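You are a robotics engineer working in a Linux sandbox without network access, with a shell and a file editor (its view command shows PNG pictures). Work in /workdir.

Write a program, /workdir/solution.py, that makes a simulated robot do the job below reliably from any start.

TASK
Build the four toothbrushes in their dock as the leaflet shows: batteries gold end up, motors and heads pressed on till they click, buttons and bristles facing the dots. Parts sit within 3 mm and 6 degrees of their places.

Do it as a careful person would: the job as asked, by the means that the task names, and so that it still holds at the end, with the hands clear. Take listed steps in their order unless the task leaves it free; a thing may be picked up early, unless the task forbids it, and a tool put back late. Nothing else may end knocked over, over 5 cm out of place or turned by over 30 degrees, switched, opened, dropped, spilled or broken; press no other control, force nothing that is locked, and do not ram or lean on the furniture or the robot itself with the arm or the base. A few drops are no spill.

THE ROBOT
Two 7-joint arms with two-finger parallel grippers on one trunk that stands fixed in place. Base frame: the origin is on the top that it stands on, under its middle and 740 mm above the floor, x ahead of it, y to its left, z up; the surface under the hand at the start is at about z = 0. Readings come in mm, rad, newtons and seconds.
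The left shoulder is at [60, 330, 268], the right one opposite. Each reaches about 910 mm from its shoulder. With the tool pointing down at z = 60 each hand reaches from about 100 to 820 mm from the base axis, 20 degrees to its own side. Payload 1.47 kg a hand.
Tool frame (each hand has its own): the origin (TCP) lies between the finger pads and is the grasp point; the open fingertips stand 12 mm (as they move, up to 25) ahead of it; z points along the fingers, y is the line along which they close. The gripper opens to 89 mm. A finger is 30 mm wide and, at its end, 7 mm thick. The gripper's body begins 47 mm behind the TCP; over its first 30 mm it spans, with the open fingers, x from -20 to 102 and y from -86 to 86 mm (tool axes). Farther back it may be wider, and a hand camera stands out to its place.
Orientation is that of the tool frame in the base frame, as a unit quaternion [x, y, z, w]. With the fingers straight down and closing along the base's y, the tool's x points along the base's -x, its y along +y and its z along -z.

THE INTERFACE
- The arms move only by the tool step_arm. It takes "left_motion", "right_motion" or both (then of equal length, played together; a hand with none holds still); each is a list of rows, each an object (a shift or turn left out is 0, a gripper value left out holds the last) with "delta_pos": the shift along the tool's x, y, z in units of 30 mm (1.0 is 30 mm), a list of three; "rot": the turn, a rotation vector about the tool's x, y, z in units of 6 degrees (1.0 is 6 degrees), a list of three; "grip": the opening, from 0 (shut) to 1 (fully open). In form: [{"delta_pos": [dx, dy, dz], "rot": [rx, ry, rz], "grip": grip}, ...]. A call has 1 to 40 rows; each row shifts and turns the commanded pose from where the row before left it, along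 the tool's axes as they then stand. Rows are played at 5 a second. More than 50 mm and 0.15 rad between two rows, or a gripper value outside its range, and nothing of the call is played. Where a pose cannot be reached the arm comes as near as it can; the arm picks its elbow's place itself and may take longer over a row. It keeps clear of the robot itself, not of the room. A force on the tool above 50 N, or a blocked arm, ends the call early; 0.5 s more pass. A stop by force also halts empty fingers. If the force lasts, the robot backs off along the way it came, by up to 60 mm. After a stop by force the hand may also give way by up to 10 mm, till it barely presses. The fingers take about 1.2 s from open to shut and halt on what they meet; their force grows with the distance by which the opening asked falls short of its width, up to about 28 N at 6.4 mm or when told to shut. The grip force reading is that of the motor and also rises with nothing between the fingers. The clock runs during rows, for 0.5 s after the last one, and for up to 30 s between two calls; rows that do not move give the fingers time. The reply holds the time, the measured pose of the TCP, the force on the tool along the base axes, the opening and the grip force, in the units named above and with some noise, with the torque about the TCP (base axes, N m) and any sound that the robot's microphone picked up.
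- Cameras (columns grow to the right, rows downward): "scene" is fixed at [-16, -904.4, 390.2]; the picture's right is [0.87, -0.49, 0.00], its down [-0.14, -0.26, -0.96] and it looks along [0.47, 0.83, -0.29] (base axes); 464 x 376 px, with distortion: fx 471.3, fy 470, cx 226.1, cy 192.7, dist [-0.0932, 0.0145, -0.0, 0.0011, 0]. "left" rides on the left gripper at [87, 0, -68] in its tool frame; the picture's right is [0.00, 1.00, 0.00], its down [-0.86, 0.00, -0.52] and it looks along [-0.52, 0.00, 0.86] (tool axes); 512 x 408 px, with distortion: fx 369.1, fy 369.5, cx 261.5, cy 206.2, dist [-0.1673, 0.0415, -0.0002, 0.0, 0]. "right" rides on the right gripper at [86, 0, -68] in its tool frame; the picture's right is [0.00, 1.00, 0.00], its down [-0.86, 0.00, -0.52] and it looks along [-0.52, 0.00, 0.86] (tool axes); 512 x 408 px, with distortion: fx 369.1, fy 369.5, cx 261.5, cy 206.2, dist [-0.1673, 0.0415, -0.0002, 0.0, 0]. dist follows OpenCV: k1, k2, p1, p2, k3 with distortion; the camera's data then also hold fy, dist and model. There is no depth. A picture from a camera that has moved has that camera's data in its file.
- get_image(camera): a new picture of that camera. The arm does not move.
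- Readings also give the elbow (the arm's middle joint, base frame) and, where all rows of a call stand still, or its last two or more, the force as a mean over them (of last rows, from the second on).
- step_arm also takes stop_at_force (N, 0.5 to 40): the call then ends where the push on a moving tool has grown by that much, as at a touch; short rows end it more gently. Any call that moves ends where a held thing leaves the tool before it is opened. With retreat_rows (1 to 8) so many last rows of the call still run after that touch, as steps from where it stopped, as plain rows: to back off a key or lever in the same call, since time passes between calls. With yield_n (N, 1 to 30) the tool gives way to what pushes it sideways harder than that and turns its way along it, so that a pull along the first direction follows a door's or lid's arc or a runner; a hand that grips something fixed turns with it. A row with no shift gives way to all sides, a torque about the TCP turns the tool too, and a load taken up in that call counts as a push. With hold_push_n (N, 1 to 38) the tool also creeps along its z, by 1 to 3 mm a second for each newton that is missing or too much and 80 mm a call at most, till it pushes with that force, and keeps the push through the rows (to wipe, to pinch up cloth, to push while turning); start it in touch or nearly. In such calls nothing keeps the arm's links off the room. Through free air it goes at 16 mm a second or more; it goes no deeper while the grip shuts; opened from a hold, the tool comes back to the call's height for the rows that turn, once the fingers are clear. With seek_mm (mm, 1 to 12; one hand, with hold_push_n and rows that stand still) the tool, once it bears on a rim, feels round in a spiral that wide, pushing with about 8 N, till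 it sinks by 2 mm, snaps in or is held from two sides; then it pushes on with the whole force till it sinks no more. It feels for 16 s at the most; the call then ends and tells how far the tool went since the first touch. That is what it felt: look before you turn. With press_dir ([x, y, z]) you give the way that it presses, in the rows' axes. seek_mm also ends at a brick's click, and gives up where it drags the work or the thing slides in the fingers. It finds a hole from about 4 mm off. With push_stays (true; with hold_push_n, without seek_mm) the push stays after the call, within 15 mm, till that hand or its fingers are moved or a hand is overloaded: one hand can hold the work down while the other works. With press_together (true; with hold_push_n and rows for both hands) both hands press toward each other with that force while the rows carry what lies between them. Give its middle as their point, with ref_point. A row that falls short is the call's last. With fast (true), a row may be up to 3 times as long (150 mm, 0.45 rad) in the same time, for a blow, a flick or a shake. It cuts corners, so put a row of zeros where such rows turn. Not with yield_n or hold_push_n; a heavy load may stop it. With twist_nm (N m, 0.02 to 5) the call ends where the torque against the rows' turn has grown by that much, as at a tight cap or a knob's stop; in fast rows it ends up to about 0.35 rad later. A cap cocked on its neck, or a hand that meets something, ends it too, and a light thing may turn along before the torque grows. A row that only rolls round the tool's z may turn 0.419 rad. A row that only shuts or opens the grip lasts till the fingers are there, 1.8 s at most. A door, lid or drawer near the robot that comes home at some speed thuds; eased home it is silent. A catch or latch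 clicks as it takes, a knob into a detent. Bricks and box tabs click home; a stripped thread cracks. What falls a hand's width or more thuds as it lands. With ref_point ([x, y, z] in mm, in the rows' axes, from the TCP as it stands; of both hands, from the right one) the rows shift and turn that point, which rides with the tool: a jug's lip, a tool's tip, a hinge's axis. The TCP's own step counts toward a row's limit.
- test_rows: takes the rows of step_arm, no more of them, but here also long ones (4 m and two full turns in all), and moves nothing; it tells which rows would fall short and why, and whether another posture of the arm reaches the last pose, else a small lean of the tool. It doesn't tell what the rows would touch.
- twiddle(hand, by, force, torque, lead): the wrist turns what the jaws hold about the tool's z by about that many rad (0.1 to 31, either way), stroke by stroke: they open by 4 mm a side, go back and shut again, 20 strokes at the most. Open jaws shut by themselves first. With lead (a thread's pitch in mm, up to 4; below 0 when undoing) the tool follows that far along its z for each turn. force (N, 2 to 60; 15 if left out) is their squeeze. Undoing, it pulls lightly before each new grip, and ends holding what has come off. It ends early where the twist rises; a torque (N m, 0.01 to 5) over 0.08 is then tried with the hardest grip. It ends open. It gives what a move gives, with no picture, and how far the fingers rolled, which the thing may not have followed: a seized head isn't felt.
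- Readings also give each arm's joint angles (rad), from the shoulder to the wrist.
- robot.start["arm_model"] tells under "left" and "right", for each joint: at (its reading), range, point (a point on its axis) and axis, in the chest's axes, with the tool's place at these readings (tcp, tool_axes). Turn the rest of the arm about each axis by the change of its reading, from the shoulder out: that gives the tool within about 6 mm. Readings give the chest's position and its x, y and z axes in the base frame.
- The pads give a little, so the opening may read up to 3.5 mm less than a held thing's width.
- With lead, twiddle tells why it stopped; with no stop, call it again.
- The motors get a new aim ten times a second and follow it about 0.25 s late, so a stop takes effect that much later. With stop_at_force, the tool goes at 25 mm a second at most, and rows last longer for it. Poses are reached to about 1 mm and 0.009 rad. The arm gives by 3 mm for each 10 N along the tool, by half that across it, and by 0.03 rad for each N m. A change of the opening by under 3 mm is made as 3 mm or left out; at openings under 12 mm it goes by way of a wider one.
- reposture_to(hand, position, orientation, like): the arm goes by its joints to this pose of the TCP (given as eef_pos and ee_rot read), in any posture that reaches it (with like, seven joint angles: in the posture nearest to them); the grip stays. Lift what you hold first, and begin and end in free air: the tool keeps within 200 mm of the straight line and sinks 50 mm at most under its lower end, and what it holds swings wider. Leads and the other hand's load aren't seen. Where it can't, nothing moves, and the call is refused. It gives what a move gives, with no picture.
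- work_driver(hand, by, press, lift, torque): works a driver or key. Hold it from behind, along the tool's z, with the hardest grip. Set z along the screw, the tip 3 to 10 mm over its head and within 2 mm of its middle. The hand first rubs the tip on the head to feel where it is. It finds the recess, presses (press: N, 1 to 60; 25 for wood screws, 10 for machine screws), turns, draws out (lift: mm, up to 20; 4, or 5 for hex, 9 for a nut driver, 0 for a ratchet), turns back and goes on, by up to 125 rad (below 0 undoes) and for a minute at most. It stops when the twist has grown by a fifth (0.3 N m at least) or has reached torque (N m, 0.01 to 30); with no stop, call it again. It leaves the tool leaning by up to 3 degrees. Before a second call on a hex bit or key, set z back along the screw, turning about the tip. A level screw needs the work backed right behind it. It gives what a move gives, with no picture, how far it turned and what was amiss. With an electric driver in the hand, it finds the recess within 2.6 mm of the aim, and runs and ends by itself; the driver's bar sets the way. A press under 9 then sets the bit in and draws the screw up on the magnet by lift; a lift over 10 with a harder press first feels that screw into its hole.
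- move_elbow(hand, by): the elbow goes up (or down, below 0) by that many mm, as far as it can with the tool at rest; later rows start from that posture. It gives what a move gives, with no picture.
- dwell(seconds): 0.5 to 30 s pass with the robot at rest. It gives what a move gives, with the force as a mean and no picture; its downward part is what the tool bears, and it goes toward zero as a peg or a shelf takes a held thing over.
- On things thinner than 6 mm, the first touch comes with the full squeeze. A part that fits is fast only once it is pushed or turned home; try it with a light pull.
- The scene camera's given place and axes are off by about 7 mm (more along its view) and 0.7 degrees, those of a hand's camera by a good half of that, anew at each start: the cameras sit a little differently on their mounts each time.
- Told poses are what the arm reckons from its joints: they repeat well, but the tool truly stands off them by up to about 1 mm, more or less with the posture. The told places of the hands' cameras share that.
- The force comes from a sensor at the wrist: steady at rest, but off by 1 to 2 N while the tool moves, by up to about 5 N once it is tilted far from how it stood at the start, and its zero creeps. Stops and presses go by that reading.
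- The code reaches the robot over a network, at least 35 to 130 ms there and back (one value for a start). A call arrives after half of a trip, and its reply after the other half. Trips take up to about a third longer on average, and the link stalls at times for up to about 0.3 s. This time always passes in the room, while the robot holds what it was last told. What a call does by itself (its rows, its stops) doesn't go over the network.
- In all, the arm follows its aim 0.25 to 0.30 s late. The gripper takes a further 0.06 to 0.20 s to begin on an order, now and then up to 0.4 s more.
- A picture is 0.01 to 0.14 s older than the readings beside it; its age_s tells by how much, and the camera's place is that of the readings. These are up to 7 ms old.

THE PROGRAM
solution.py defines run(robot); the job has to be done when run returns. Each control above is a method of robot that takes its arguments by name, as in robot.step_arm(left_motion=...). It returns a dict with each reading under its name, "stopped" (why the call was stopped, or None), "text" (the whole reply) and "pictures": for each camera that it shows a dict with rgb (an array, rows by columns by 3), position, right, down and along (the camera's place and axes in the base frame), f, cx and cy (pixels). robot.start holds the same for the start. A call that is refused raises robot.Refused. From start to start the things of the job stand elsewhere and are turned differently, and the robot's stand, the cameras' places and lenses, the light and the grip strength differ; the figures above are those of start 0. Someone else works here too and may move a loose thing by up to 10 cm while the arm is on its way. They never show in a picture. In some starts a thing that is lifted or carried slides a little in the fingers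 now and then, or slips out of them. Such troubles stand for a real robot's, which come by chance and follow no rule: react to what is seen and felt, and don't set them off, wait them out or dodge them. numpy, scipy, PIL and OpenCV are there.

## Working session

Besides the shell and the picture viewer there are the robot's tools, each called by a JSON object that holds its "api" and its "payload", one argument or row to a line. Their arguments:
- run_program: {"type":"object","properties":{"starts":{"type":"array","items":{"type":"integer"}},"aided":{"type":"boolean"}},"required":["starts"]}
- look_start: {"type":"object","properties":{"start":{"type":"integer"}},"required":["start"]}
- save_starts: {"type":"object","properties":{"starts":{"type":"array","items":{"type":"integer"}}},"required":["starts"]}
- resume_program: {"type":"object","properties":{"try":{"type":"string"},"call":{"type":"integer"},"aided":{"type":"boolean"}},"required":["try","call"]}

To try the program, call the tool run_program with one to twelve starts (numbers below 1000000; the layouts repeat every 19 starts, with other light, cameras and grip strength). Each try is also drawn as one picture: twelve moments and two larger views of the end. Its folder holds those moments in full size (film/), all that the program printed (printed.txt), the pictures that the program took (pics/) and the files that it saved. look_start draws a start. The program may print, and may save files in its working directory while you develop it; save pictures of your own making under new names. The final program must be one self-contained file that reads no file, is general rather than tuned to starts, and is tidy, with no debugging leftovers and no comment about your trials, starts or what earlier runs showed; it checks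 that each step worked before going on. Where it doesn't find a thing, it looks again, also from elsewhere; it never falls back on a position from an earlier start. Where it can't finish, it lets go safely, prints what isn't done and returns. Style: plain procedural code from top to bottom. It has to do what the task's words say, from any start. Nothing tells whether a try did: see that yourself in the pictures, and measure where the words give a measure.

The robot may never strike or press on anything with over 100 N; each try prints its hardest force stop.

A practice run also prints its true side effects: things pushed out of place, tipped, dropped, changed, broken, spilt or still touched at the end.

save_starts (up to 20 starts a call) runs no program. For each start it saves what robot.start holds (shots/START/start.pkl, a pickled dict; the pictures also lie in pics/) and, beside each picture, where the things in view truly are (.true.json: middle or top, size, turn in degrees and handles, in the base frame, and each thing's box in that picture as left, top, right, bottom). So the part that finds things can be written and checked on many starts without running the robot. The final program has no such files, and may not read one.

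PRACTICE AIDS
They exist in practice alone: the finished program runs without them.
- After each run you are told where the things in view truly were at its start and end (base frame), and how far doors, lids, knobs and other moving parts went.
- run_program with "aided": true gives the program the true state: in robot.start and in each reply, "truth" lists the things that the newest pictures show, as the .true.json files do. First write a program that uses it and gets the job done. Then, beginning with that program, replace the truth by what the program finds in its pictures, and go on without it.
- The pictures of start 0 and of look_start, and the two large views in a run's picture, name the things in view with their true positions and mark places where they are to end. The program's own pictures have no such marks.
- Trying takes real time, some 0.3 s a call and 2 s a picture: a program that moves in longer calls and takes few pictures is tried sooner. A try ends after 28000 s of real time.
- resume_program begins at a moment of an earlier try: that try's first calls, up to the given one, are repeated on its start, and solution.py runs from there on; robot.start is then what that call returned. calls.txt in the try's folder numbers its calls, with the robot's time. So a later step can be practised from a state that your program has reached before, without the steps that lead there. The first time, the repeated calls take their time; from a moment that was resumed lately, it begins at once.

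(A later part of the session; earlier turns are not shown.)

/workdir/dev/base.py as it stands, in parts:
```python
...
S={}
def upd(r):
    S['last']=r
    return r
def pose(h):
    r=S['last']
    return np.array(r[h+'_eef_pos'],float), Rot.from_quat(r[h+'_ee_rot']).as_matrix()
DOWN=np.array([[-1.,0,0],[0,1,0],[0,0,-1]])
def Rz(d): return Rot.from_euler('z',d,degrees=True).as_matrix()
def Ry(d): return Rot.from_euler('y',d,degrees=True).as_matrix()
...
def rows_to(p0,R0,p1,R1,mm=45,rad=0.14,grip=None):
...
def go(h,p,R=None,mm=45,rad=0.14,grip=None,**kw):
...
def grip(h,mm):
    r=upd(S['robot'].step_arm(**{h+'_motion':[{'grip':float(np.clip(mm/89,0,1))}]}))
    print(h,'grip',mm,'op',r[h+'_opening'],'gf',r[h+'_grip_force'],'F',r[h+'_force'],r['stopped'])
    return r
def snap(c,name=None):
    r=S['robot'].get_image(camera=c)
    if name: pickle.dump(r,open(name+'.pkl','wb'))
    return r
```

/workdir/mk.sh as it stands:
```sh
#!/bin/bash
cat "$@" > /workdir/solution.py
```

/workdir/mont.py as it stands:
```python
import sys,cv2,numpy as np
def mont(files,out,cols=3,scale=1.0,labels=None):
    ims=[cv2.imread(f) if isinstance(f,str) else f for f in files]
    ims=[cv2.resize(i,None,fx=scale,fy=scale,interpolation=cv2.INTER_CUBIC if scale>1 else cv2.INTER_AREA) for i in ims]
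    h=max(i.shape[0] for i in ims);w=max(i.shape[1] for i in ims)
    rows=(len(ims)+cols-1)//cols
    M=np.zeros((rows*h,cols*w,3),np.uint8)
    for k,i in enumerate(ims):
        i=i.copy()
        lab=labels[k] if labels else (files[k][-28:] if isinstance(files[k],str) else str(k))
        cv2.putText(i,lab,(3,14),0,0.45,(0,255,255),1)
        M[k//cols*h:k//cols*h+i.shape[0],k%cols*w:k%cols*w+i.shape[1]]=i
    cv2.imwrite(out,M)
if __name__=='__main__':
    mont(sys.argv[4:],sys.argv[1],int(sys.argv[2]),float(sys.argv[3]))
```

View /workdir/v/a.png

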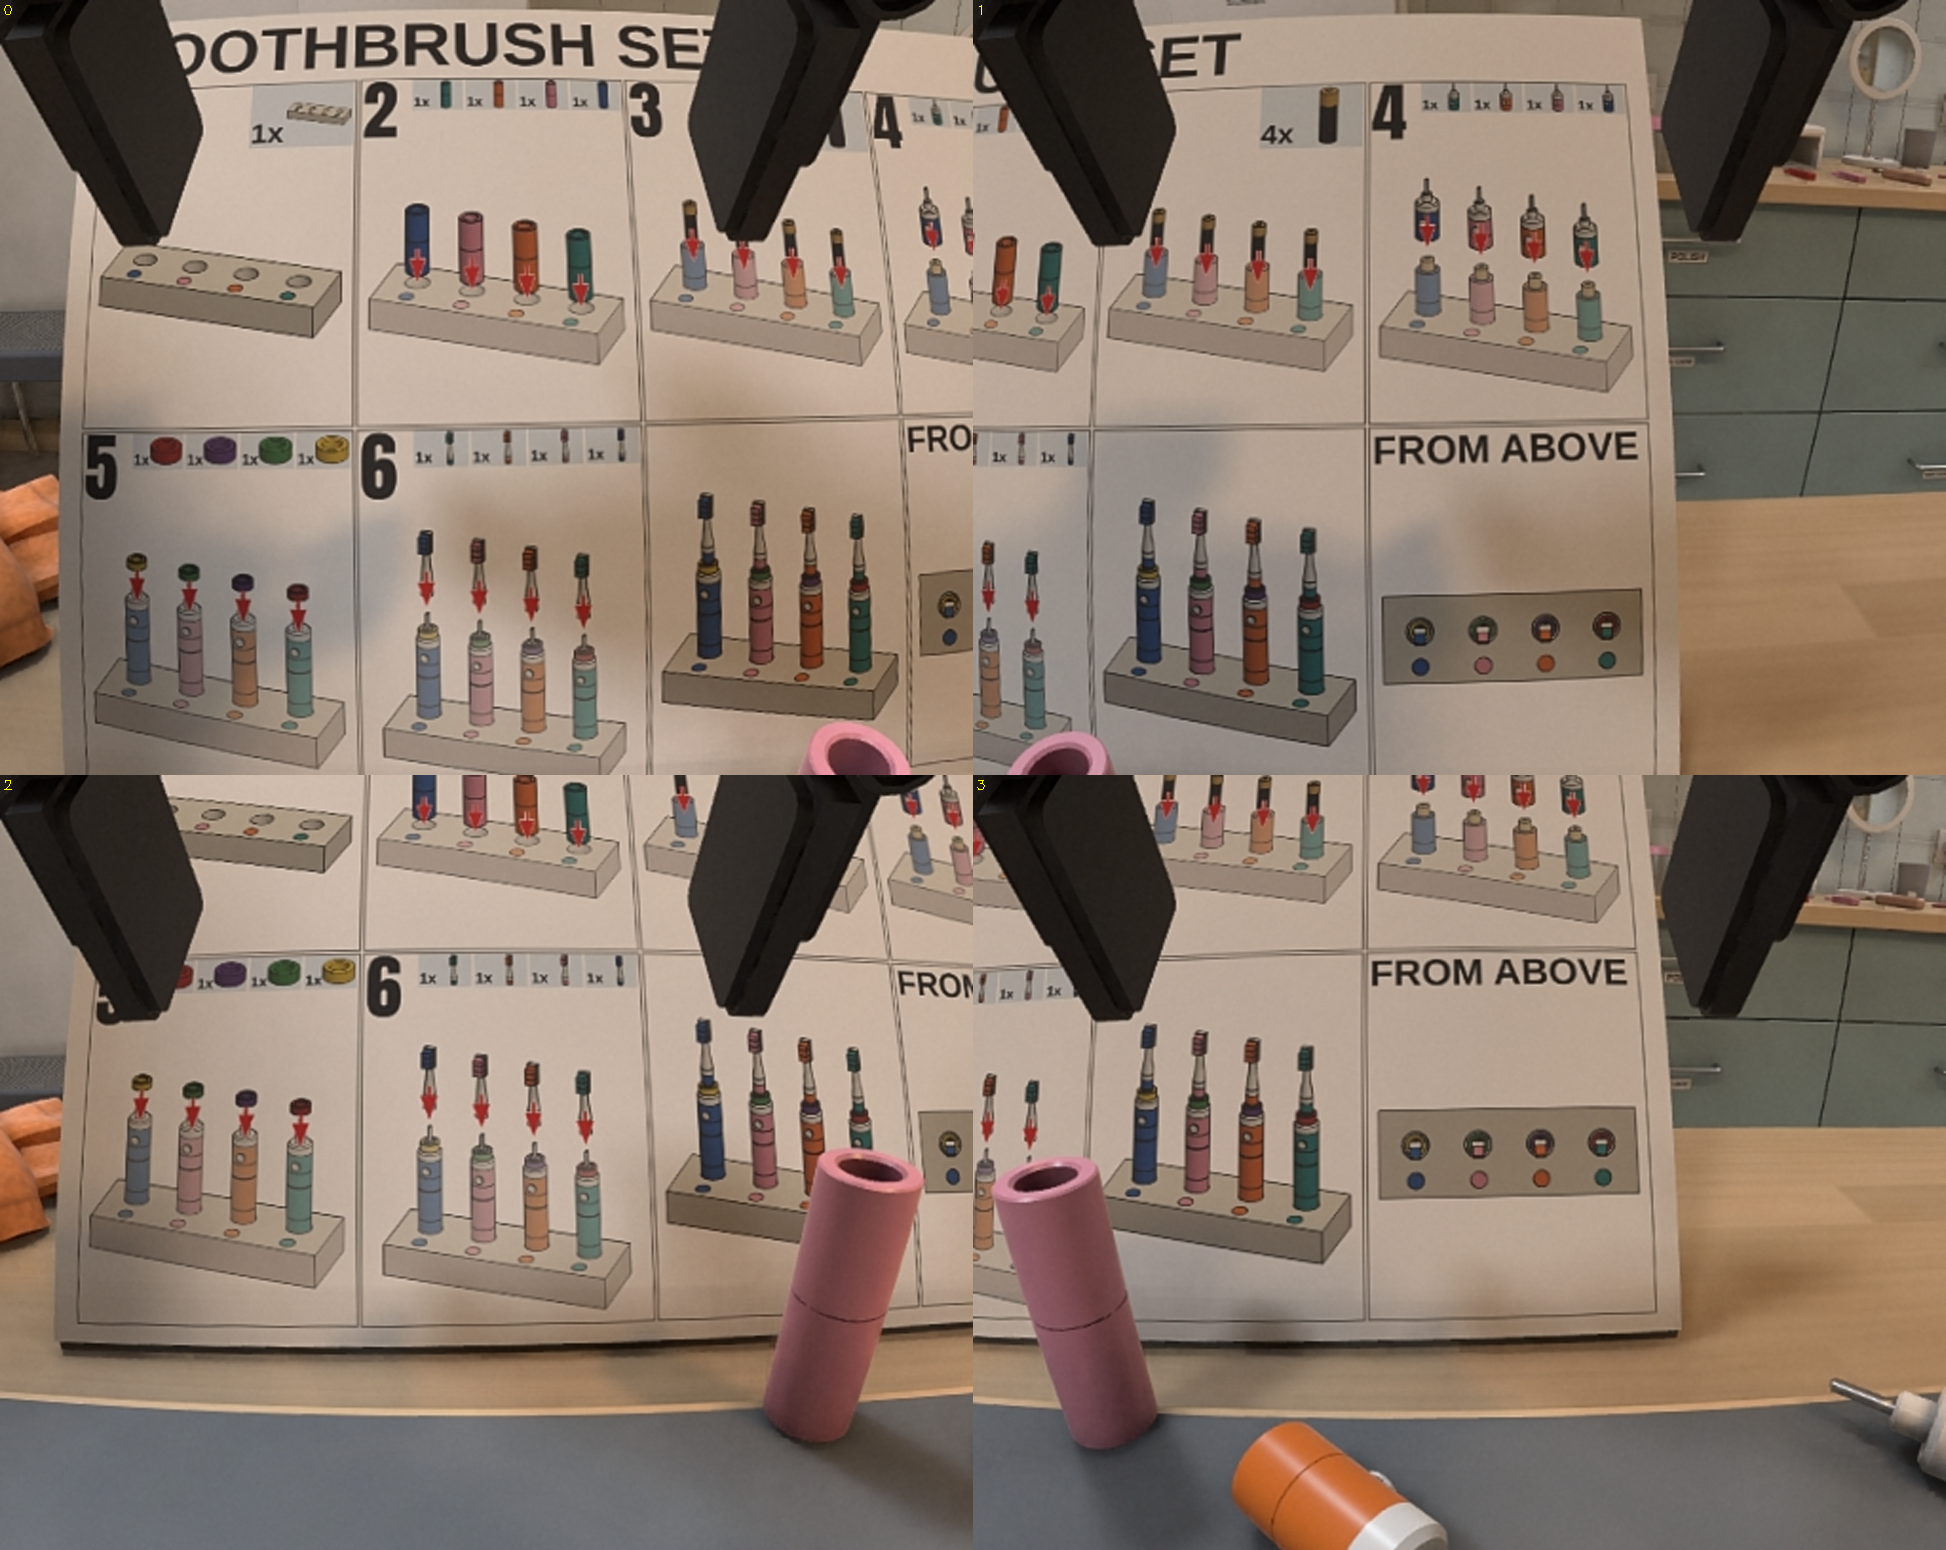

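View /workdir/v/b.png

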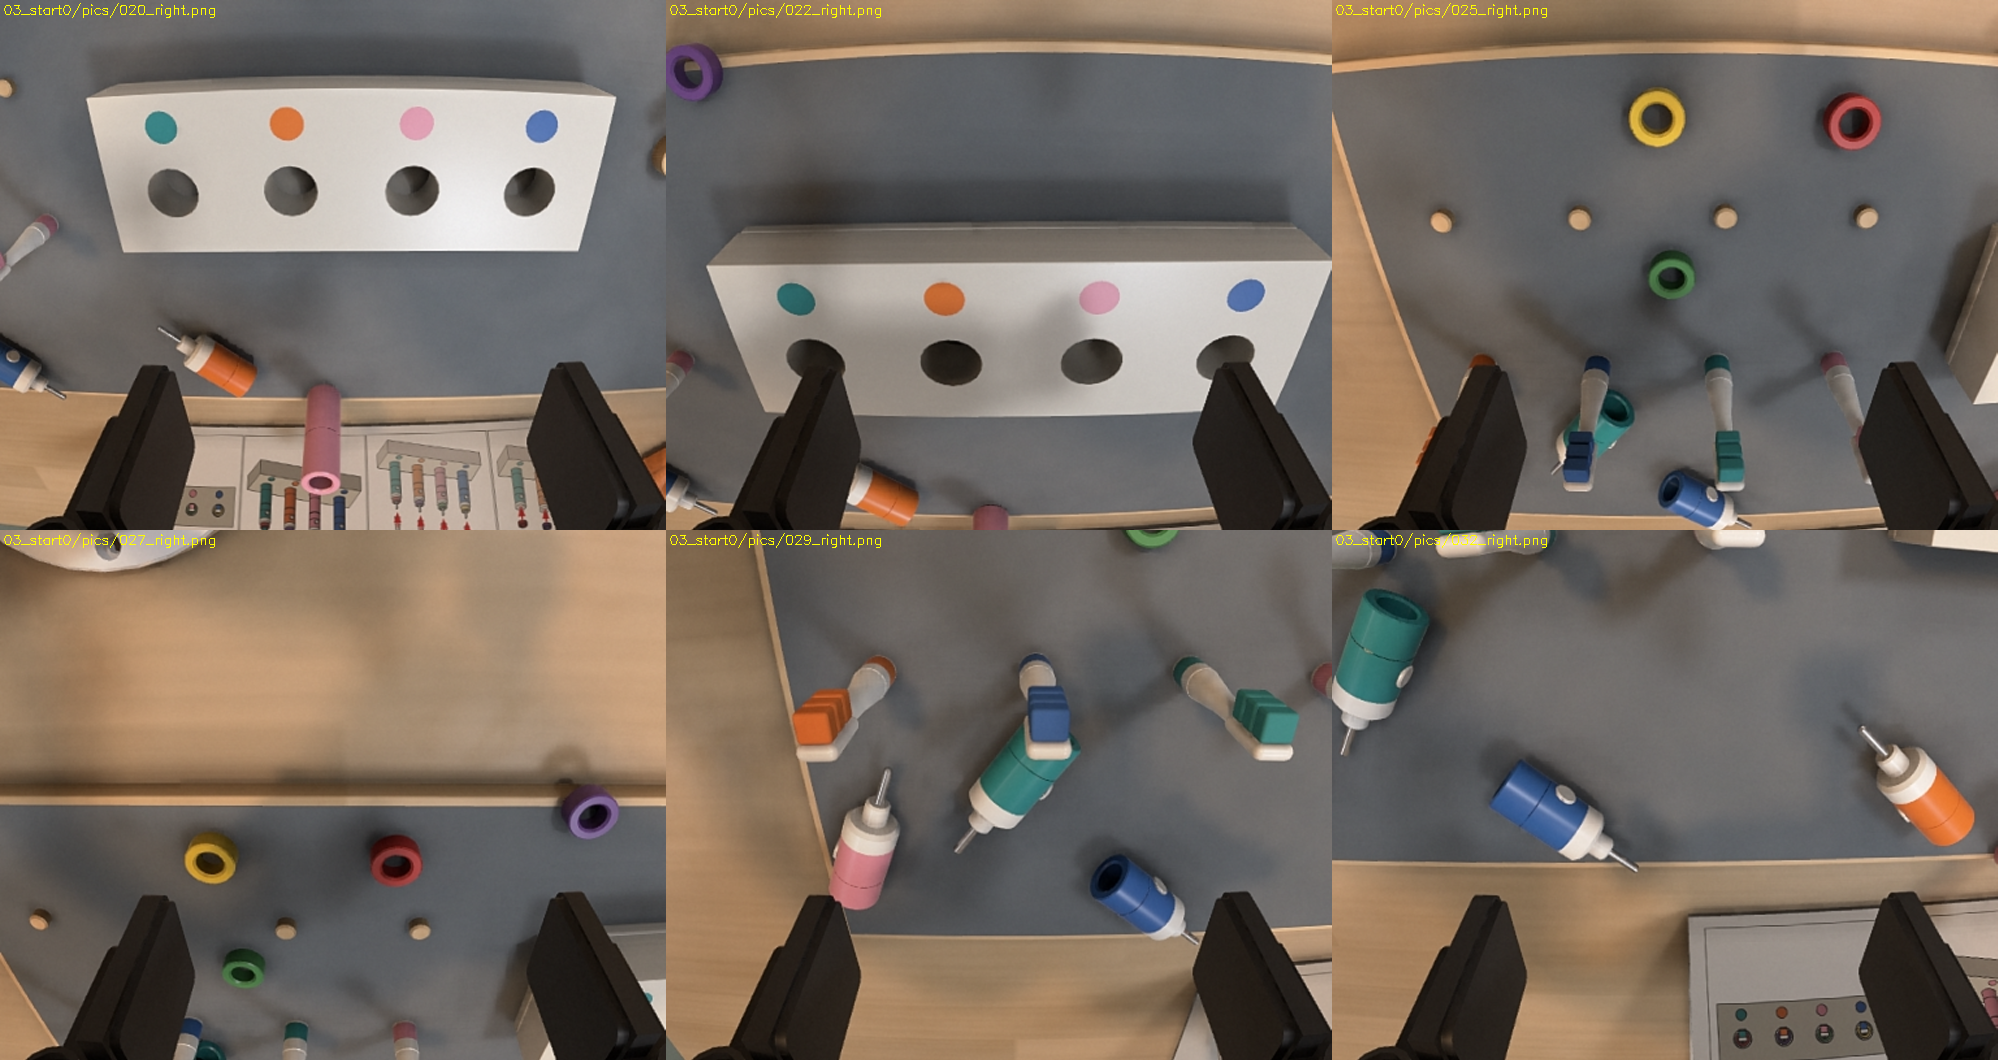

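View /workdir/v/c.png

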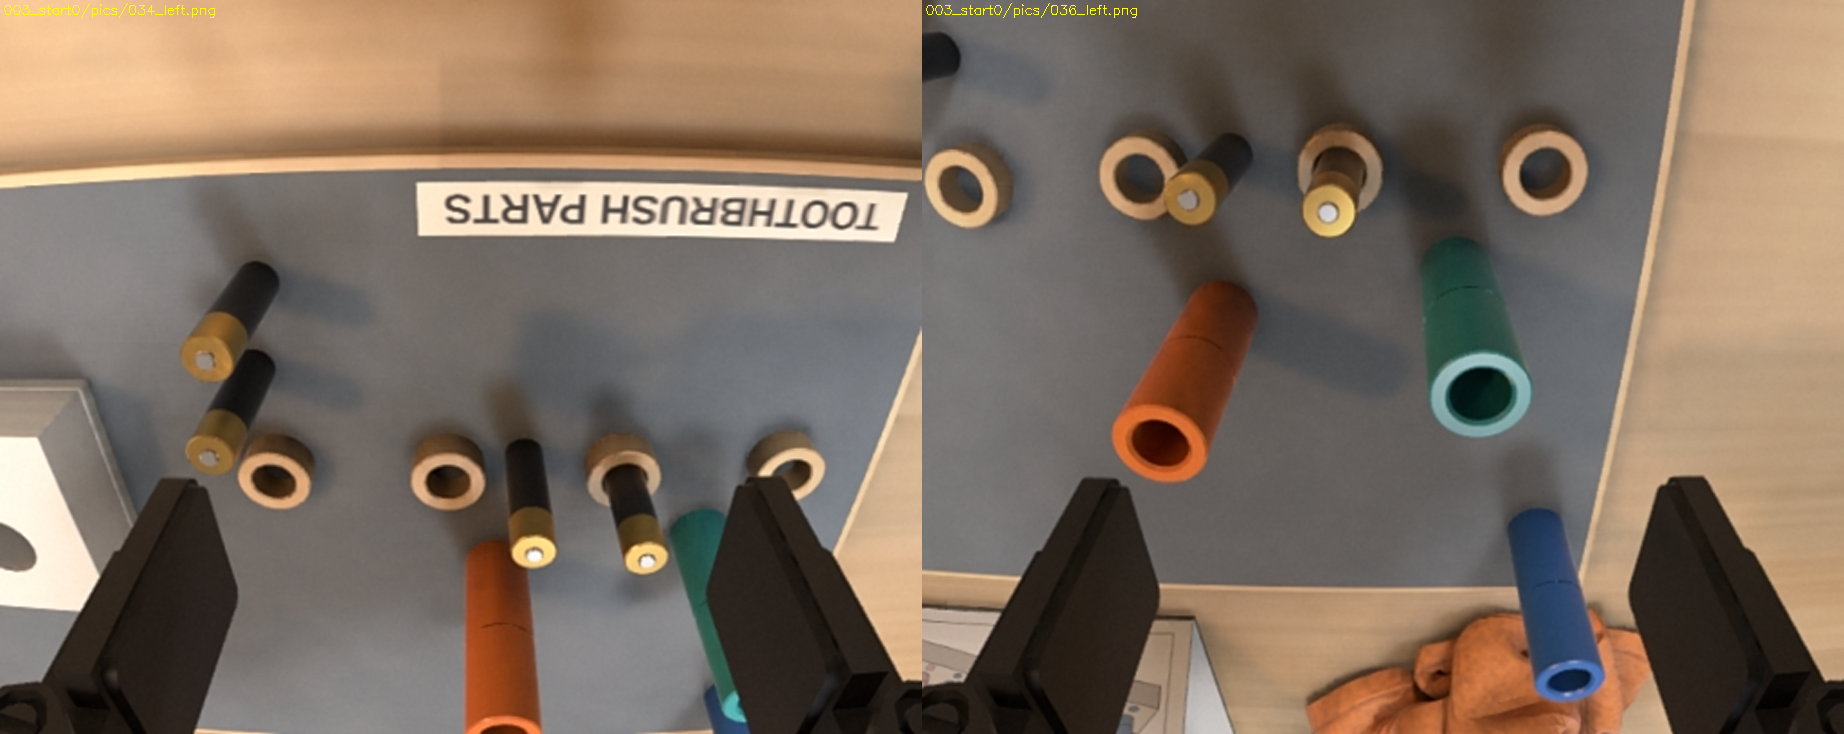

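```bash
cd /workdir; python3 - <<'E'
import json
for x in json.load(open('shots/9/pics/000_scene.true.json'))['things']: print(x)
E
ls runs/003_start0/pics/*.true.json 2>/dev/null; cat runs/003_start0/pics/020_right.json; pip list 2>/dev/null | head -50; free -g
python3 - <<'E'
import cv2
a=cv2.imread('/workdir/runs/003_start0/pics/032_right.png')[150:290,100:270]
b=cv2.imread('/workdir/runs/003_start0/pics/025_right.png')[50:190,210:440]
c=cv2.imread('/workdir/runs/003_start0/pics/029_right.png')[80:220,80:330]
from mont import mont
mont([cv2.resize(i,None,fx=4,fy=4,interpolation=cv2.INTER_NEAREST) for i in (a,b,c)],'v/a.png',2)
E
```

```text
{'name': 'blue brush handle', 'centre': [392.0, 198.0, 51.0], 'size': [25.0, 25.0, 78.0], 'yaw': 116.0, 'tilt': 0, 'foot_top_z': [12.0, 90.0], 'box': [213, 193, 218, 206]}
{'name': 'pink brush handle', 'centre': [400.0, 99.0, 51.0], 'size': [25.0, 25.0, 78.0], 'yaw': 39.0, 'tilt': 0, 'foot_top_z': [12.0, 90.0], 'box': [222, 197, 227, 212]}
{'name': 'toothbrush battery', 'centre': [317.0, 222.0, 37.0], 'size': [14.0, 14.0, 50.0], 'yaw': -90.0, 'tilt': 0, 'foot_top_z': [12.0, 62.0]}
{'name': 'orange brush handle', 'centre': [343.0, 369.0, 51.0], 'size': [25.0, 25.0, 78.0], 'yaw': -33.0, 'tilt': 0, 'foot_top_z': [12.0, 90.0]}
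{'name': 'teal brush handle', 'centre': [447.0, 441.0, 12.0], 'size': [25.0, 25.0, 78.0], 'yaw': 4.0, 'tilt': 90, 'foot_top_z': [-2.0, 27.0], 'box': [204, 192, 213, 198]}
{'name': 'blue brush motor', 'centre': [482.0, -275.0, 25.0], 'size': [25.0, 25.0, 74.0], 'yaw': 160.0, 'tilt': 90, 'foot_top_z': [12.0, 37.0], 'box': [270, 225, 281, 232]}
{'name': 'blue brush head', 'centre': [360.0, -344.0, 50.0], 'size': [13.0, 17.0, 76.0], 'yaw': -90.0, 'tilt': 0, 'foot_top_z': [12.0, 88.0], 'box': [255, 224, 259, 241]}
{'name': 'pink brush motor', 'centre': [404.0, -485.0, 12.0], 'size': [25.0, 25.0, 74.0], 'yaw': -84.0, 'tilt': 90, 'foot_top_z': [-2.0, 27.0], 'box': [275, 245, 292, 254]}
{'name': 'pink brush head', 'centre': [360.0, -220.0, 50.0], 'size': [13.0, 17.0, 76.0], 'yaw': -90.0, 'tilt': 0, 'foot_top_z': [12.0, 88.0], 'box': [243, 215, 246, 232]}
{'name': 'orange brush motor', 'centre': [499.0, -178.0, 25.0], 'size': [25.0, 25.0, 74.0], 'yaw': -131.0, 'tilt': 90, 'foot_top_z': [12.0, 37.0], 'box': [264, 218, 273, 225]}
{'name': 'orange brush head', 'centre': [360.0, -406.0, 50.0], 'size': [13.0, 17.0, 76.0], 'yaw': -90.0, 'tilt': 0, 'foot_top_z': [12.0, 88.0], 'box': [262, 228, 266, 246]}
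{'name': 'teal brush motor', 'centre': [476.0, -346.0, 25.0], 'size': [25.0, 25.0, 74.0], 'yaw': 179.0, 'tilt': 90, 'foot_top_z': [12.0, 37.0], 'box': [274, 231, 290, 239]}
{'name': 'teal brush head', 'centre': [360.0, -282.0, 50.0], 'size': [13.0, 17.0, 76.0], 'yaw': -90.0, 'tilt': 0, 'foot_top_z': [12.0, 88.0], 'box': [249, 219, 253, 237]}
{'name': 'toothbrush dock', 'centre': [322.0, -30.0, 30.0], 'size': [250.0, 84.0, 36.0], 'yaw': -90.0, 'tilt': 0, 'foot_top_z': [12.0, 48.0], 'box': [203, 206, 239, 230]}
{'name': 'toothbrush parts board', 'centre': [362.0, -30.0, 12.0], 'size': [840.0, 310.0, 24.0], 'yaw': -90.0, 'tilt': 0, 'foot_top_z': [0.0, 24.0], 'box': [172, 196, 302, 257]}
{'name': 'toothbrush leaflet', 'centre': [652.0, -44.0, 133.0], 'size': [420.0, 193.0, 265.0], 'yaw': -88.0, 'tilt': 0, 'foot_top_z': [0.0, 265.0], 'box': [245, 157, 321, 231]}
{"position": [243.5, -30.3, 265.0], "right": [0.0004, 1.0, -0.0022], "down": [0.8548, 0.0008, 0.519], "along": [0.519, -0.0021, -0.8548], "f": 369.1, "cx": 261.5, "cy": 206.2, "fy": 369.5, "dist": [-0.1673, 0.0415, -0.0002, 0.0, 0], "model": "radial", "age_s": 0.045}               total        used        free      shared  buff/cache   available
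Mem:               3           0           3           0           0           3
Swap:              0           0           0
```

View /workdir/v/a.png

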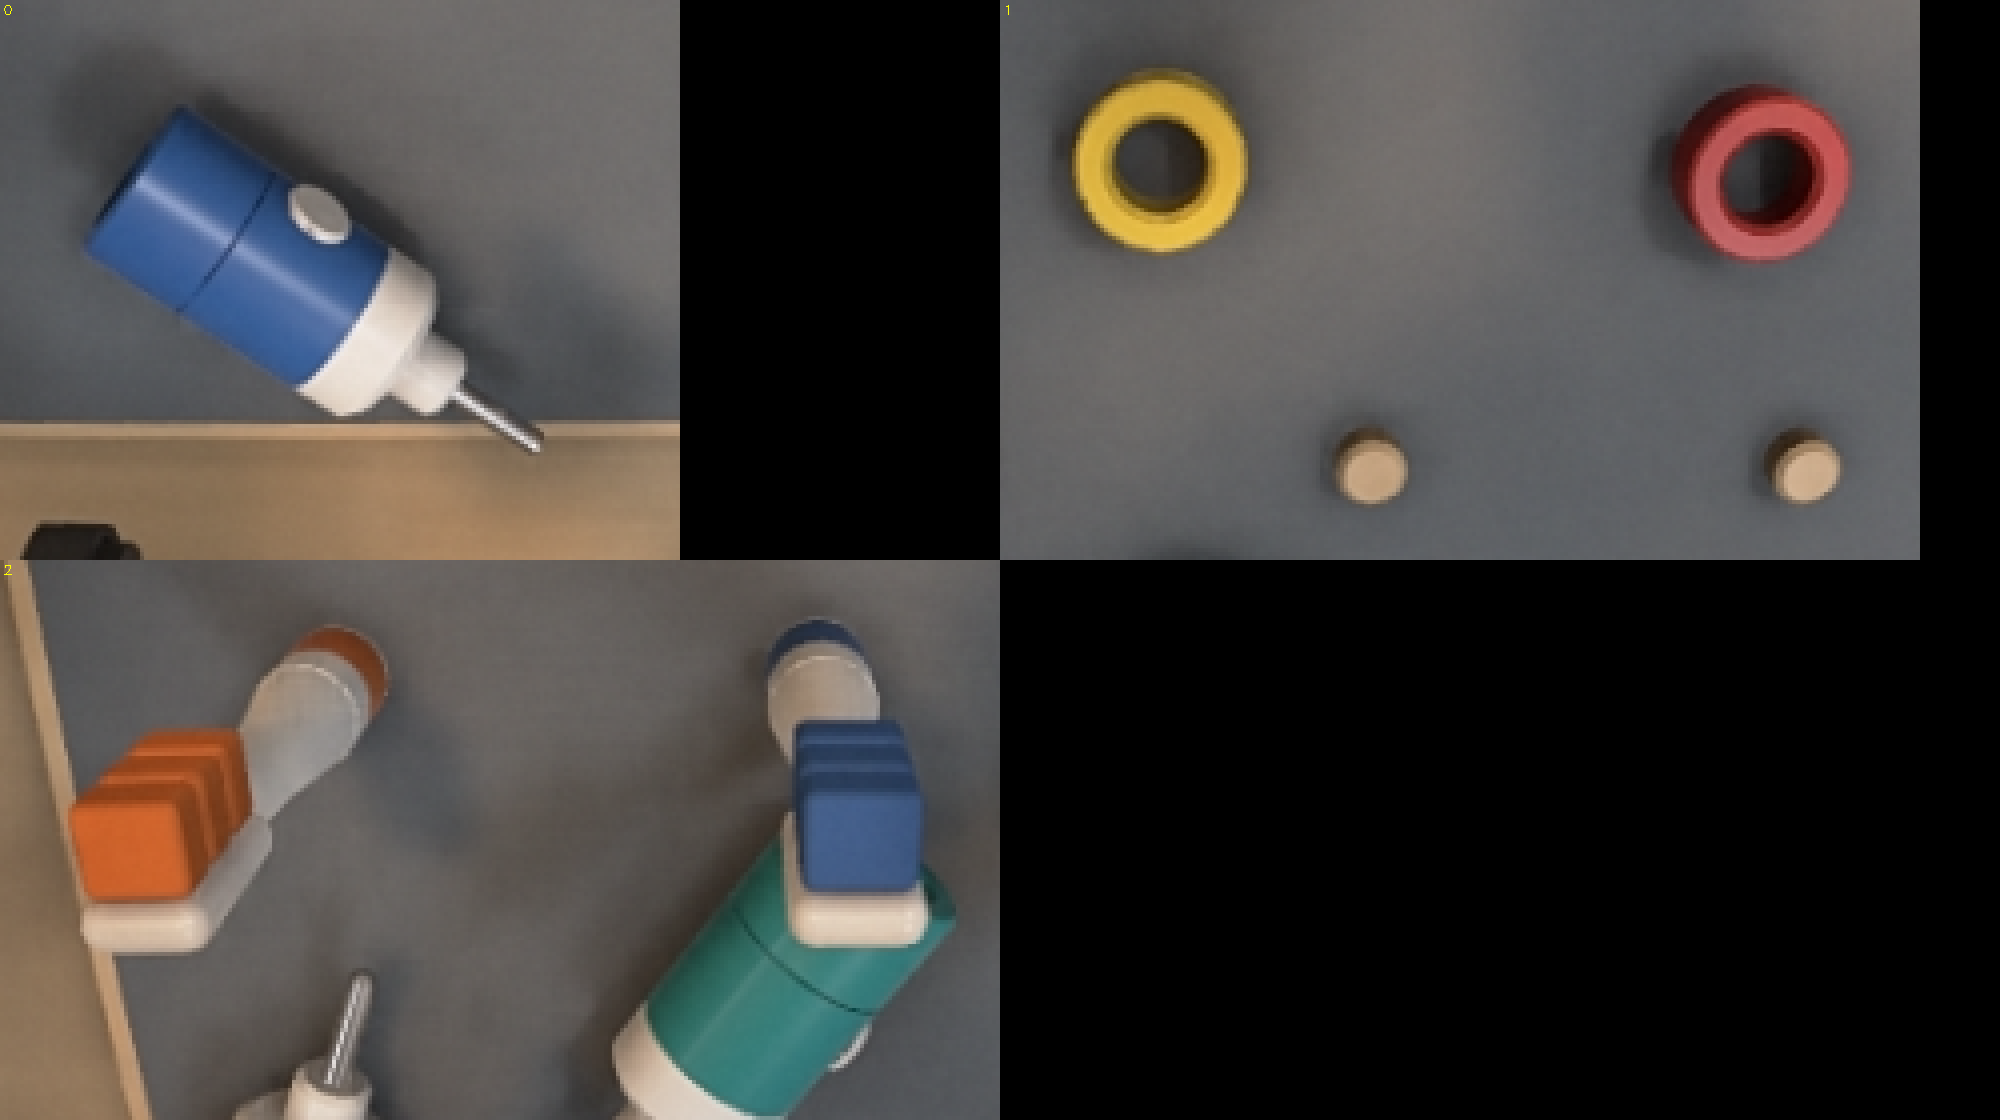

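```bash
cd /workdir; cat > dev/t2.py <<'E'
def run(robot):
    S['robot']=robot;upd(robot.start)
    go('left',[350,330,330],DOWN)
    h='right'
    pc,Rc=pose(h)
    rng=np.random.default_rng(0)
    def cmd(p,R,extra=0):
        nonlocal pc,Rc
        rows=rows_to(pc,Rc,np.array(p,float),R)+[{}]*extra
        r=upd(robot.step_arm(right_motion=rows));pc,Rc=np.array(p,float),R
        p2,R2=pose(h)
        print(np.round(p,1),len(rows),'err',np.round(p2-p,1),np.round(np.degrees(Rot.from_matrix(R2@R.T).as_rotvec()),2),r['t'],r['right_force'])
    for k in range(6):
        cmd(np.array([350,-150,220])+rng.uniform(-80,80,3),DOWN)
    for k in range(3):
        r=upd(robot.dwell(seconds=0.5));print('dwell',r['right_eef_pos'],r['t'])
    for k in range(8): cmd(pc+[0.3,0,0],DOWN)
    for k in range(8): cmd(pc+[0,-0.3,0],DOWN,2)
    for k in range(4): cmd(pc+[0,0,-5],DOWN)
    print(robot.test_rows(right_motion=[{'delta_pos':[0,0,3]}]))
    print(robot.test_rows(right_motion=[{'delta_pos':[8,-5,3]},{'rot':[0,0,-20]}]))
    print(robot.test_rows(right_motion=[{'rot':[0,0,-20]}]))
    print(robot.test_rows(right_motion=[{'rot':[0,0,20]}]))
    for p,R in [([400,-250,250],Rz(-90)@DOWN),([400,-250,250],Rz(-200)@DOWN),([400,-250,250],Rz(90)@DOWN),([400,-250,250],DOWN)]:
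        r=upd(robot.reposture_to(hand='right',position=p,orientation=list(Rot.from_matrix(R).as_quat())))
        print(r['t'],r['right_eef_pos'],r['right_ee_rot'],r['right_joint angles'],r["right joints allow a turn about the tool's z of"])
    print(r['text'])
    go('left',[330,80,250],Rz(0)@Ry(-0)@DOWN)
    for g in (89,60,40,25,14,0):
        grip('right',g);snap('right')
    go('right',[330,-250,250],DOWN)
    grip('right',25)
    go('left',[430,-20,230],Rz(-90)@Ry(-50)@DOWN);snap('left')
    go('right',[430,-200,250],Rz(-90)@DOWN);snap('left')
    grip('right',45);snap('left')
    grip('right',89);snap('left')
    go('right',[430,-200,250],Rz(0)@DOWN);grip('right',25);snap('left');snap('scene')
E
./mk.sh dev/base.py dev/t2.py
```

```text
(no output)
```

{"api": "run_program", "payload": {
  "starts": [0]
}}

```text
start 0: the program crashed; ended at 35 s after 35 calls; force stops 0; side effects: none; picture: runs/004_start0/film.png
truly, at the start (base frame, mm): blue brush handle middle [473.0, 361.0, 51.0], turned 11.0 degrees; toothbrush battery middle [276.0, 158.0, 37.0], turned -45.0 degrees; yellow name ring middle [234.0, -310.0, 17.0], turned 172.0 degrees; pink brush handle middle [509.0, -49.0, 51.0], turned 148.0 degrees; toothbrush battery middle [313.0, 249.0, 37.0], turned -119.0 degrees; green name ring middle [305.0, -305.0, 17.0], turned 94.0 degrees; orange brush handle middle [368.0, 240.0, 51.0], turned 146.0 degrees; toothbrush battery middle [317.0, 284.0, 37.0], turned -90.0 degrees; purple name ring middle [211.0, -157.0, 17.0], turned 160.0 degrees; teal brush handle middle [353.0, 321.0, 51.0], turned -176.0 degrees; toothbrush battery middle [245.0, 164.0, 37.0], turned 81.0 degrees; red name ring middle [235.0, -234.0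, 17.0], turned 25.0 degrees; blue brush motor middle [483.0, -279.0, 25.0], turned 50.0 degrees; blue brush head middle [360.0, -344.0, 50.0], turned -90.0 degrees; pink brush motor middle [434.0, -418.0, 25.0], turned 159.0 degrees; pink brush head middle [360.0, -220.0, 50.0], turned -90.0 degrees
truly, at the end (base frame, mm): blue brush handle middle [473.0, 361.0, 51.0], turned 11.0 degrees; toothbrush battery middle [276.0, 158.0, 37.0], turned -45.0 degrees; yellow name ring middle [234.0, -310.0, 17.0], turned 172.0 degrees; pink brush handle middle [509.0, -49.0, 51.0], turned 148.0 degrees; toothbrush battery middle [313.0, 249.0, 37.0], turned -119.0 degrees; green name ring middle [305.0, -305.0, 17.0], turned 94.0 degrees; orange brush handle middle [368.0, 240.0, 51.0], turned 146.0 degrees; toothbrush battery middle [317.0, 284.0, 37.0], turned -90.0 degrees; purple name ring middle [211.0, -157.0, 17.0], turned 160.0 degrees; teal brush handle middle [353.0, 321.0, 51.0], turned -176.0 degrees; toothbrush battery middle [245.0, 164.0, 37.0], turned 81.0 degrees; red name ring middle [235.0, -234.0, 17.0], turned 25.0 degrees; blue brush motor middle [483.0, -279.0, 25.0], turned 50.0 degrees; blue brush head middle [360.0, -344.0, 50.0], turned -90.0 degrees; pink brush motor middle [434.0, -418.0, 25.0], turned 159.0 degrees; pink brush head middle [360.0, -220.0, 50.0], turned -90.0 degrees
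 226.6] 3 err [ 0.2 -0.6  0.1] [0. 0. 0.] 21.2 [-0.1, 0.0, -0.5]
[300.5 -92.5 226.6] 3 err [ 0.2 -0.3  0.1] [0. 0. 0.] 22.5 [0.0, 0.1, -0.3]
[300.5 -92.8 226.6] 3 err [ 0.2 -0.   0.1] [0. 0. 0.] 23.7 [0.0, 0.1, -0.3]
[300.5 -93.1 226.6] 3 err [0.2 0.3 0.1] [0. 0. 0.] 24.9 [0.1, 0.1, -0.3]
[300.5 -93.4 226.6] 3 err [-0.4 -0.4  0.2] [0. 0. 0.] 26.1 [-0.2, 0.2, -0.5]
[300.5 -93.7 226.6] 3 err [-0.4 -0.1  0.2] [0. 0. 0.] 27.4 [-0.1, 0.3, -0.4]
[300.5 -94.  226.6] 3 err [-0.4  0.2  0.2] [0. 0. 0.] 28.6 [-0.1, 0.2, -0.5]
[300.5 -94.3 226.6] 3 err [ 0.1 -0.8  0.1] [0. 0. 0.] 30.0 [-0.1, 0.3, -0.3]
[300.5 -94.3 221.6] 1 err [ 0.3 -0.4  0.5] [0. 0. 0.] 30.8 [0.0, 0.1, -0.4]
[300.5 -94.3 216.6] 1 err [ 0.3 -0.5 -0.1] [-0.11  0.11  0.  ] 31.6 [0.1, 0.0, -0.3]
[300.5 -94.3 211.6] 1 err [ 0.2 -0.5  0.3] [-0.11  0.    0.  ] 32.4 [0.2, 0.1, -0.1]
[300.5 -94.3 206.6] 1 err [ 0.3 -0.1 -0.3] [-0.11  0.    0.  ] 33.2 [0.0, 0.1, -0.1]
{'stopped': None, 'text': 'every row is in reach', 'every row is in reach': '', 'pictures': {}}
{'stopped': None, 'text': "right hand would fall short: row 1, 2 (row 1: the arm would meet the robot's body; short by 78.0 mm and 0.0 rad; no clear posture reaches the last pose from here)", 'right hand would fall short': "row 1, 2 (row 1: the arm would meet the robot's body; short by 78.0 mm and 0.0 rad; no clear posture reaches the last pose from here)", 'pictures': {}}
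{'stopped': None, 'text': 'right hand would fall short: row 1 (row 1: joint 2, 7 at its end (1 is at the shoulder); short by 1.0 mm and 0.209 rad; another posture of the arm reaches the last pose)', 'right hand would fall short': 'row 1 (row 1: joint 2, 7 at its end (1 is at the shoulder); short by 1.0 mm and 0.209 rad; another posture of the arm reaches the last pose)', 'pictures': {}}
{'stopped': None, 'text': 'every row is in reach', 'every row is in reach': '', 'pictures': {}}
Traceback (most recent call last):
  File "solution.py", line 66, in run
    print(r['t'],r['right_eef_pos'],r['right_ee_rot'],r['right_joint angles'],r["right joints allow a turn about the tool's z of"])
                                                                              ~^^^^^^^^^^^^^^^^^^^^^^^^^^^^^^^^^^^^^^^^^^^^^^^^^^^
KeyError: "right joints allow a turn about the tool's z of"
```

```bash
cd /workdir; head -24 runs/004_start0/printed.txt | cut -c1-150; sed -i "s/,r\[\"right joints allow a turn about the tool's z of\"\]//" dev/t2.py; python3 - <<'E'
s=open('/workdir/dev/t2.py').read()
a=s.index("    for k in range(6)");b=s.index("    for p,R in [(")
open('/workdir/dev/t2.py','w').write(s[:a]+s[b:])
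E
./mk.sh dev/base.py dev/t2.py
```

```text
left go [350 330 330] err [-0.1  0.3  0.1] [-0.1  0.   0.1] t 1.8 F [0.0, -0.1, 0.0] op 88.8 q [0.529, -0.709, -0.363, 2.309, -0.232, 1.508, -2.876] [
[ 371.9 -186.8  146.6] 4 err [-0.4 -0.5  0.1] [-0.11  0.11  0.  ] 3.3 [0.0, 0.3, 0.2]
[272.6 -99.9 286. ] 5 err [-0.5  0.1  0.2] [ 0.   -0.23  0.  ] 4.9 [-0.1, 0.2, -0.2]
[ 367.1 -113.3  227. ] 3 err [ 0.3 -1.  -0.6] [-0.11  0.23  0.  ] 6.1 [-0.3, -0.1, -0.2]
[419.6 -99.5 140.4] 3 err [ 0.2 -0.8 -0. ] [-0.11  0.11  0.  ] 7.5 [-0.3, 0.1, 0.0]
[ 407.2 -224.6  256.7] 4 err [ 0.  -0.3  0.1] [ 0.11 -0.11  0.  ] 8.9 [-0.1, 0.1, -0.4]
[298.1 -91.9 226.6] 4 err [-0.5 -0.3  0.4] [-0.23 -0.11 -0.11] 10.3 [0.0, 0.1, -0.3]
dwell [297.6, -92.2, 226.9] 11.4
dwell [297.6, -92.2, 226.9] 12.4
dwell [297.6, -92.2, 226.9] 13.5
[298.4 -91.9 226.6] 1 err [-0.  -0.8  0.1] [0. 0. 0.] 14.3 [-0.1, 0.2, -0.1]
[298.7 -91.9 226.6] 1 err [-0.3 -0.8  0.1] [0. 0. 0.] 15.1 [-0.1, 0.1, -0.1]
[299.  -91.9 226.6] 1 err [-0.  -0.1  0.2] [0. 0. 0.] 15.9 [-0.1, 0.3, -0.2]
[299.3 -91.9 226.6] 1 err [-0.3 -0.1  0.2] [0. 0. 0.] 16.8 [-0.1, 0.3, -0.2]
[299.6 -91.9 226.6] 1 err [ 0.3 -0.2  0.3] [0. 0. 0.] 17.6 [-0.2, 0.2, -0.2]
[299.9 -91.9 226.6] 1 err [-0.1 -0.2  0.3] [0. 0. 0.] 18.4 [-0.1, 0.2, -0.3]
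[300.2 -91.9 226.6] 1 err [-0.4 -0.2  0.3] [0. 0. 0.] 19.2 [-0.2, 0.2, -0.2]
[300.5 -91.9 226.6] 1 err [-0.7 -0.2  0.3] [0. 0. 0.] 20.0 [-0.2, 0.2, -0.2]
[300.5 -92.2 226.6] 3 err [ 0.2 -0.6  0.1] [0. 0. 0.] 21.2 [-0.1, 0.0, -0.5]
[300.5 -92.5 226.6] 3 err [ 0.2 -0.3  0.1] [0. 0. 0.] 22.5 [0.0, 0.1, -0.3]
[300.5 -92.8 226.6] 3 err [ 0.2 -0.   0.1] [0. 0. 0.] 23.7 [0.0, 0.1, -0.3]
[300.5 -93.1 226.6] 3 err [0.2 0.3 0.1] [0. 0. 0.] 24.9 [0.1, 0.1, -0.3]
[300.5 -93.4 226.6] 3 err [-0.4 -0.4  0.2] [0. 0. 0.] 26.1 [-0.2, 0.2, -0.5]
[300.5 -93.7 226.6] 3 err [-0.4 -0.1  0.2] [0. 0. 0.] 27.4 [-0.1, 0.3, -0.4]
```

{"api": "run_program", "payload": {
  "starts": [0],
  "aided": true
}}

```text
start 0: the program ran to its end; ended at 35 s after 32 calls; force stops 0; side effects: none; picture: runs/005_start0/film.png
truly, at the start (base frame, mm): blue brush handle middle [473.0, 361.0, 51.0], turned 11.0 degrees; toothbrush battery middle [276.0, 158.0, 37.0], turned -45.0 degrees; yellow name ring middle [234.0, -310.0, 17.0], turned 172.0 degrees; pink brush handle middle [509.0, -49.0, 51.0], turned 148.0 degrees; toothbrush battery middle [313.0, 249.0, 37.0], turned -119.0 degrees; green name ring middle [305.0, -305.0, 17.0], turned 94.0 degrees; orange brush handle middle [368.0, 240.0, 51.0], turned 146.0 degrees; toothbrush battery middle [317.0, 284.0, 37.0], turned -90.0 degrees; purple name ring middle [211.0, -157.0, 17.0], turned 160.0 degrees; teal brush handle middle [353.0, 321.0, 51.0], turned -176.0 degrees; toothbrush battery middle [245.0, 164.0, 37.0], turned 81.0 degrees; red name ring middle [235.0, -234.0, 17.0], turned 25.0 degrees; blue brush motor middle [483.0, -279.0, 25.0], turned 50.0 degrees; blue brush head middle [360.0, -344.0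, 50.0], turned -90.0 degrees; pink brush motor middle [434.0, -418.0, 25.0], turned 159.0 degrees; pink brush head middle [360.0, -220.0, 50.0], turned -90.0 degrees
truly, at the end (base frame, mm): blue brush handle middle [473.0, 361.0, 51.0], turned 11.0 degrees; toothbrush battery middle [276.0, 158.0, 37.0], turned -45.0 degrees; yellow name ring middle [234.0, -310.0, 17.0], turned 172.0 degrees; pink brush handle middle [509.0, -49.0, 51.0], turned 148.0 degrees; toothbrush battery middle [313.0, 249.0, 37.0], turned -119.0 degrees; green name ring middle [305.0, -305.0, 17.0], turned 94.0 degrees; orange brush handle middle [368.0, 240.0, 51.0], turned 146.0 degrees; purple name ring middle [211.0, -157.0, 17.0], turned 160.0 degrees; toothbrush battery middle [245.0, 164.0, 37.0], turned 81.0 degrees; red name ring middle [235.0, -234.0, 17.0], turned 25.0 degrees; blue brush motor middle [483.0, -279.0, 25.0], turned 50.0 degrees; blue brush head middle [360.0, -344.0, 50.0], turned -90.0 degrees; pink brush motor middle [434.0, -418.0, 25.0], turned 159.0 degrees; pink brush head middle [360.0, -220.0, 50.0], turned -90.0 degrees; orange brush motor middle [459.0, -131.0, 25.0], turned -133.0 degrees; orange brush head middle [360.0, -406.0, 50.0], turned -90.0 degrees
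1, 0.1] op 88.8 q [0.531, -0.709, -0.363, 2.311, -0.23, 1.506, -2.878] []
3.5 [400.0, -250.2, 250.0] [0.709, 0.705, -0.001, -0.001] [-0.003, -0.433, 0.204, 2.386, 0.093, 1.183, -1.419]
5.9 [400.1, -250.1, 250.0] [0.985, -0.174, 0.0, -0.002] [-0.981, -0.827, 0.93, 2.344, 0.646, 1.414, -0.012]
8.0 [400.0, -250.1, 250.1] [-0.707, 0.708, 0.001, -0.001] [-1.166, -1.028, 0.988, 2.316, 0.796, 1.569, 1.066]
10.2 [400.4, -249.8, 250.2] [0.0, 1.0, -0.001, -0.001] [-1.541, -1.525, 0.916, 2.257, 1.08, 2.028, 2.353]
t: 10.2
left_eef_pos: [350.1, 330.2, 330.1]
left_ee_rot: [0.0, 1.0, 0.0, 0.0]
left_force: [0.0, -0.1, 0.1]
left_wrist_torque: [0.02, 0.0, -0.01]
left_opening: 88.8
left_grip_force: 0.1
left_joint angles: [0.531, -0.707, -0.361, 2.309, -0.232, 1.508, -2.876]
left_elbow: [-63.0, 423.0, 523.1]
right_eef_pos: [400.4, -249.8, 250.2]
right_ee_rot: [0.0, 1.0, -0.001, -0.001]
right_force: [-0.2, 0.4, -0.2]
right_wrist_torque: [-0.06, -0.03, -0.01]
right_opening: 88.8
right_grip_force: 0.1
right_joint angles: [-1.541, -1.525, 0.916, 2.257, 1.08, 2.028, 2.353]
right_elbow: [93.1, -38.2, 312.9]
chest position: [-0.1, -0.1, 268.1]
chest axes: [[1.0, 0.0, 0.0], [0.0, 1.0, 0.0], [0.0, 0.0, 1.0]]
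left go [330  80 250] err [-0.6  0.1 -0.3] [0.1 0.  0. ] t 12.2 F [0.0, 0.0, 0.2] op 88.8 q [0.75, -0.358, -0.002, 2.335, -0.002, 1.166, -2.393] []
right grip 89 op 88.8 gf 0.0 F [-0.1, 0.4, -0.1] None
right grip 60 op 60.0 gf 0.0 F [-0.2, 0.4, -0.1] None
right grip 40 op 40.0 gf 0.0 F [-0.2, 0.4, 0.0] None
right grip 25 op 24.8 gf 0.1 F [-0.2, 0.3, 0.0] None
right grip 14 op 14.0 gf 0.0 F [-0.2, 0.3, -0.1] None
right grip 0 op 0.0 gf 23.0 F [-0.1, 0.2, -0.2] None
right go [ 330 -250  250] err [-0.8 -0.1 -0.7] [-0.1 -0.3  0.1] t 21.0 F [-0.1, 0.1, -0.4] op 0.0 q [-1.293, -1.534, 0.82, 2.454, 0.927, 1.981, 2.379] []
right grip 25 op 24.8 gf 0.0 F [0.0, 0.2, -0.2] None
left go [430 -20 230] err [-11.2   9.1   2.5] [4.1 4.2 9.2] t 25.7 F [0.1, 0.0, 0.1] op 88.8 q [2.347, -2.023, -1.15, 2.365, -1.613, 1.379, -3.063] []
right go [ 430 -200  250] err [-42.5 -23.    1.4] [ 0.1  0.2 37.8] t 28.0 F [-0.1, 0.3, -0.2] op 24.8 q [-2.04, -2.019, 0.497, 2.197, 1.302, 2.684, 3.056] []
right grip 45 op 44.9 gf 0.0 F [-0.1, 0.3, -0.2] None
right grip 89 op 88.8 gf 0.1 F [0.2, 0.1, 0.0] None
right go [ 430 -200  250] err [ 0.2  0.4 -0.3] [-0.1 -0.1 -0.2] t 33.2 F [-0.4, 0.3, -0.2] op 88.8 q [-1.723, -1.744, 0.819, 2.11, 1.302, 2.297, 2.421] []
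right grip 25 op 24.8 gf 0.1 F [-0.1, 0.2, -0.3] None
```

```bash
cd /workdir; ls runs/005_start0/pics/*.png | tr '\n' ' '; python3 mont.py v/a.png 4 0.95 $(ls runs/005_start0/pics/*.png | tail -n +4)
```

```text
runs/005_start0/pics/000_left.png runs/005_start0/pics/000_right.png runs/005_start0/pics/000_scene.png runs/005_start0/pics/010_right.png runs/005_start0/pics/012_right.png runs/005_start0/pics/014_right.png runs/005_start0/pics/016_right.png runs/005_start0/pics/019_right.png runs/005_start0/pics/021_right.png runs/005_start0/pics/026_left.png runs/005_start0/pics/028_left.png runs/005_start0/pics/030_left.png runs/005_start0/pics/033_left.png runs/005_start0/pics/036_left.png runs/005_start0/pics/037_scene.png 
```

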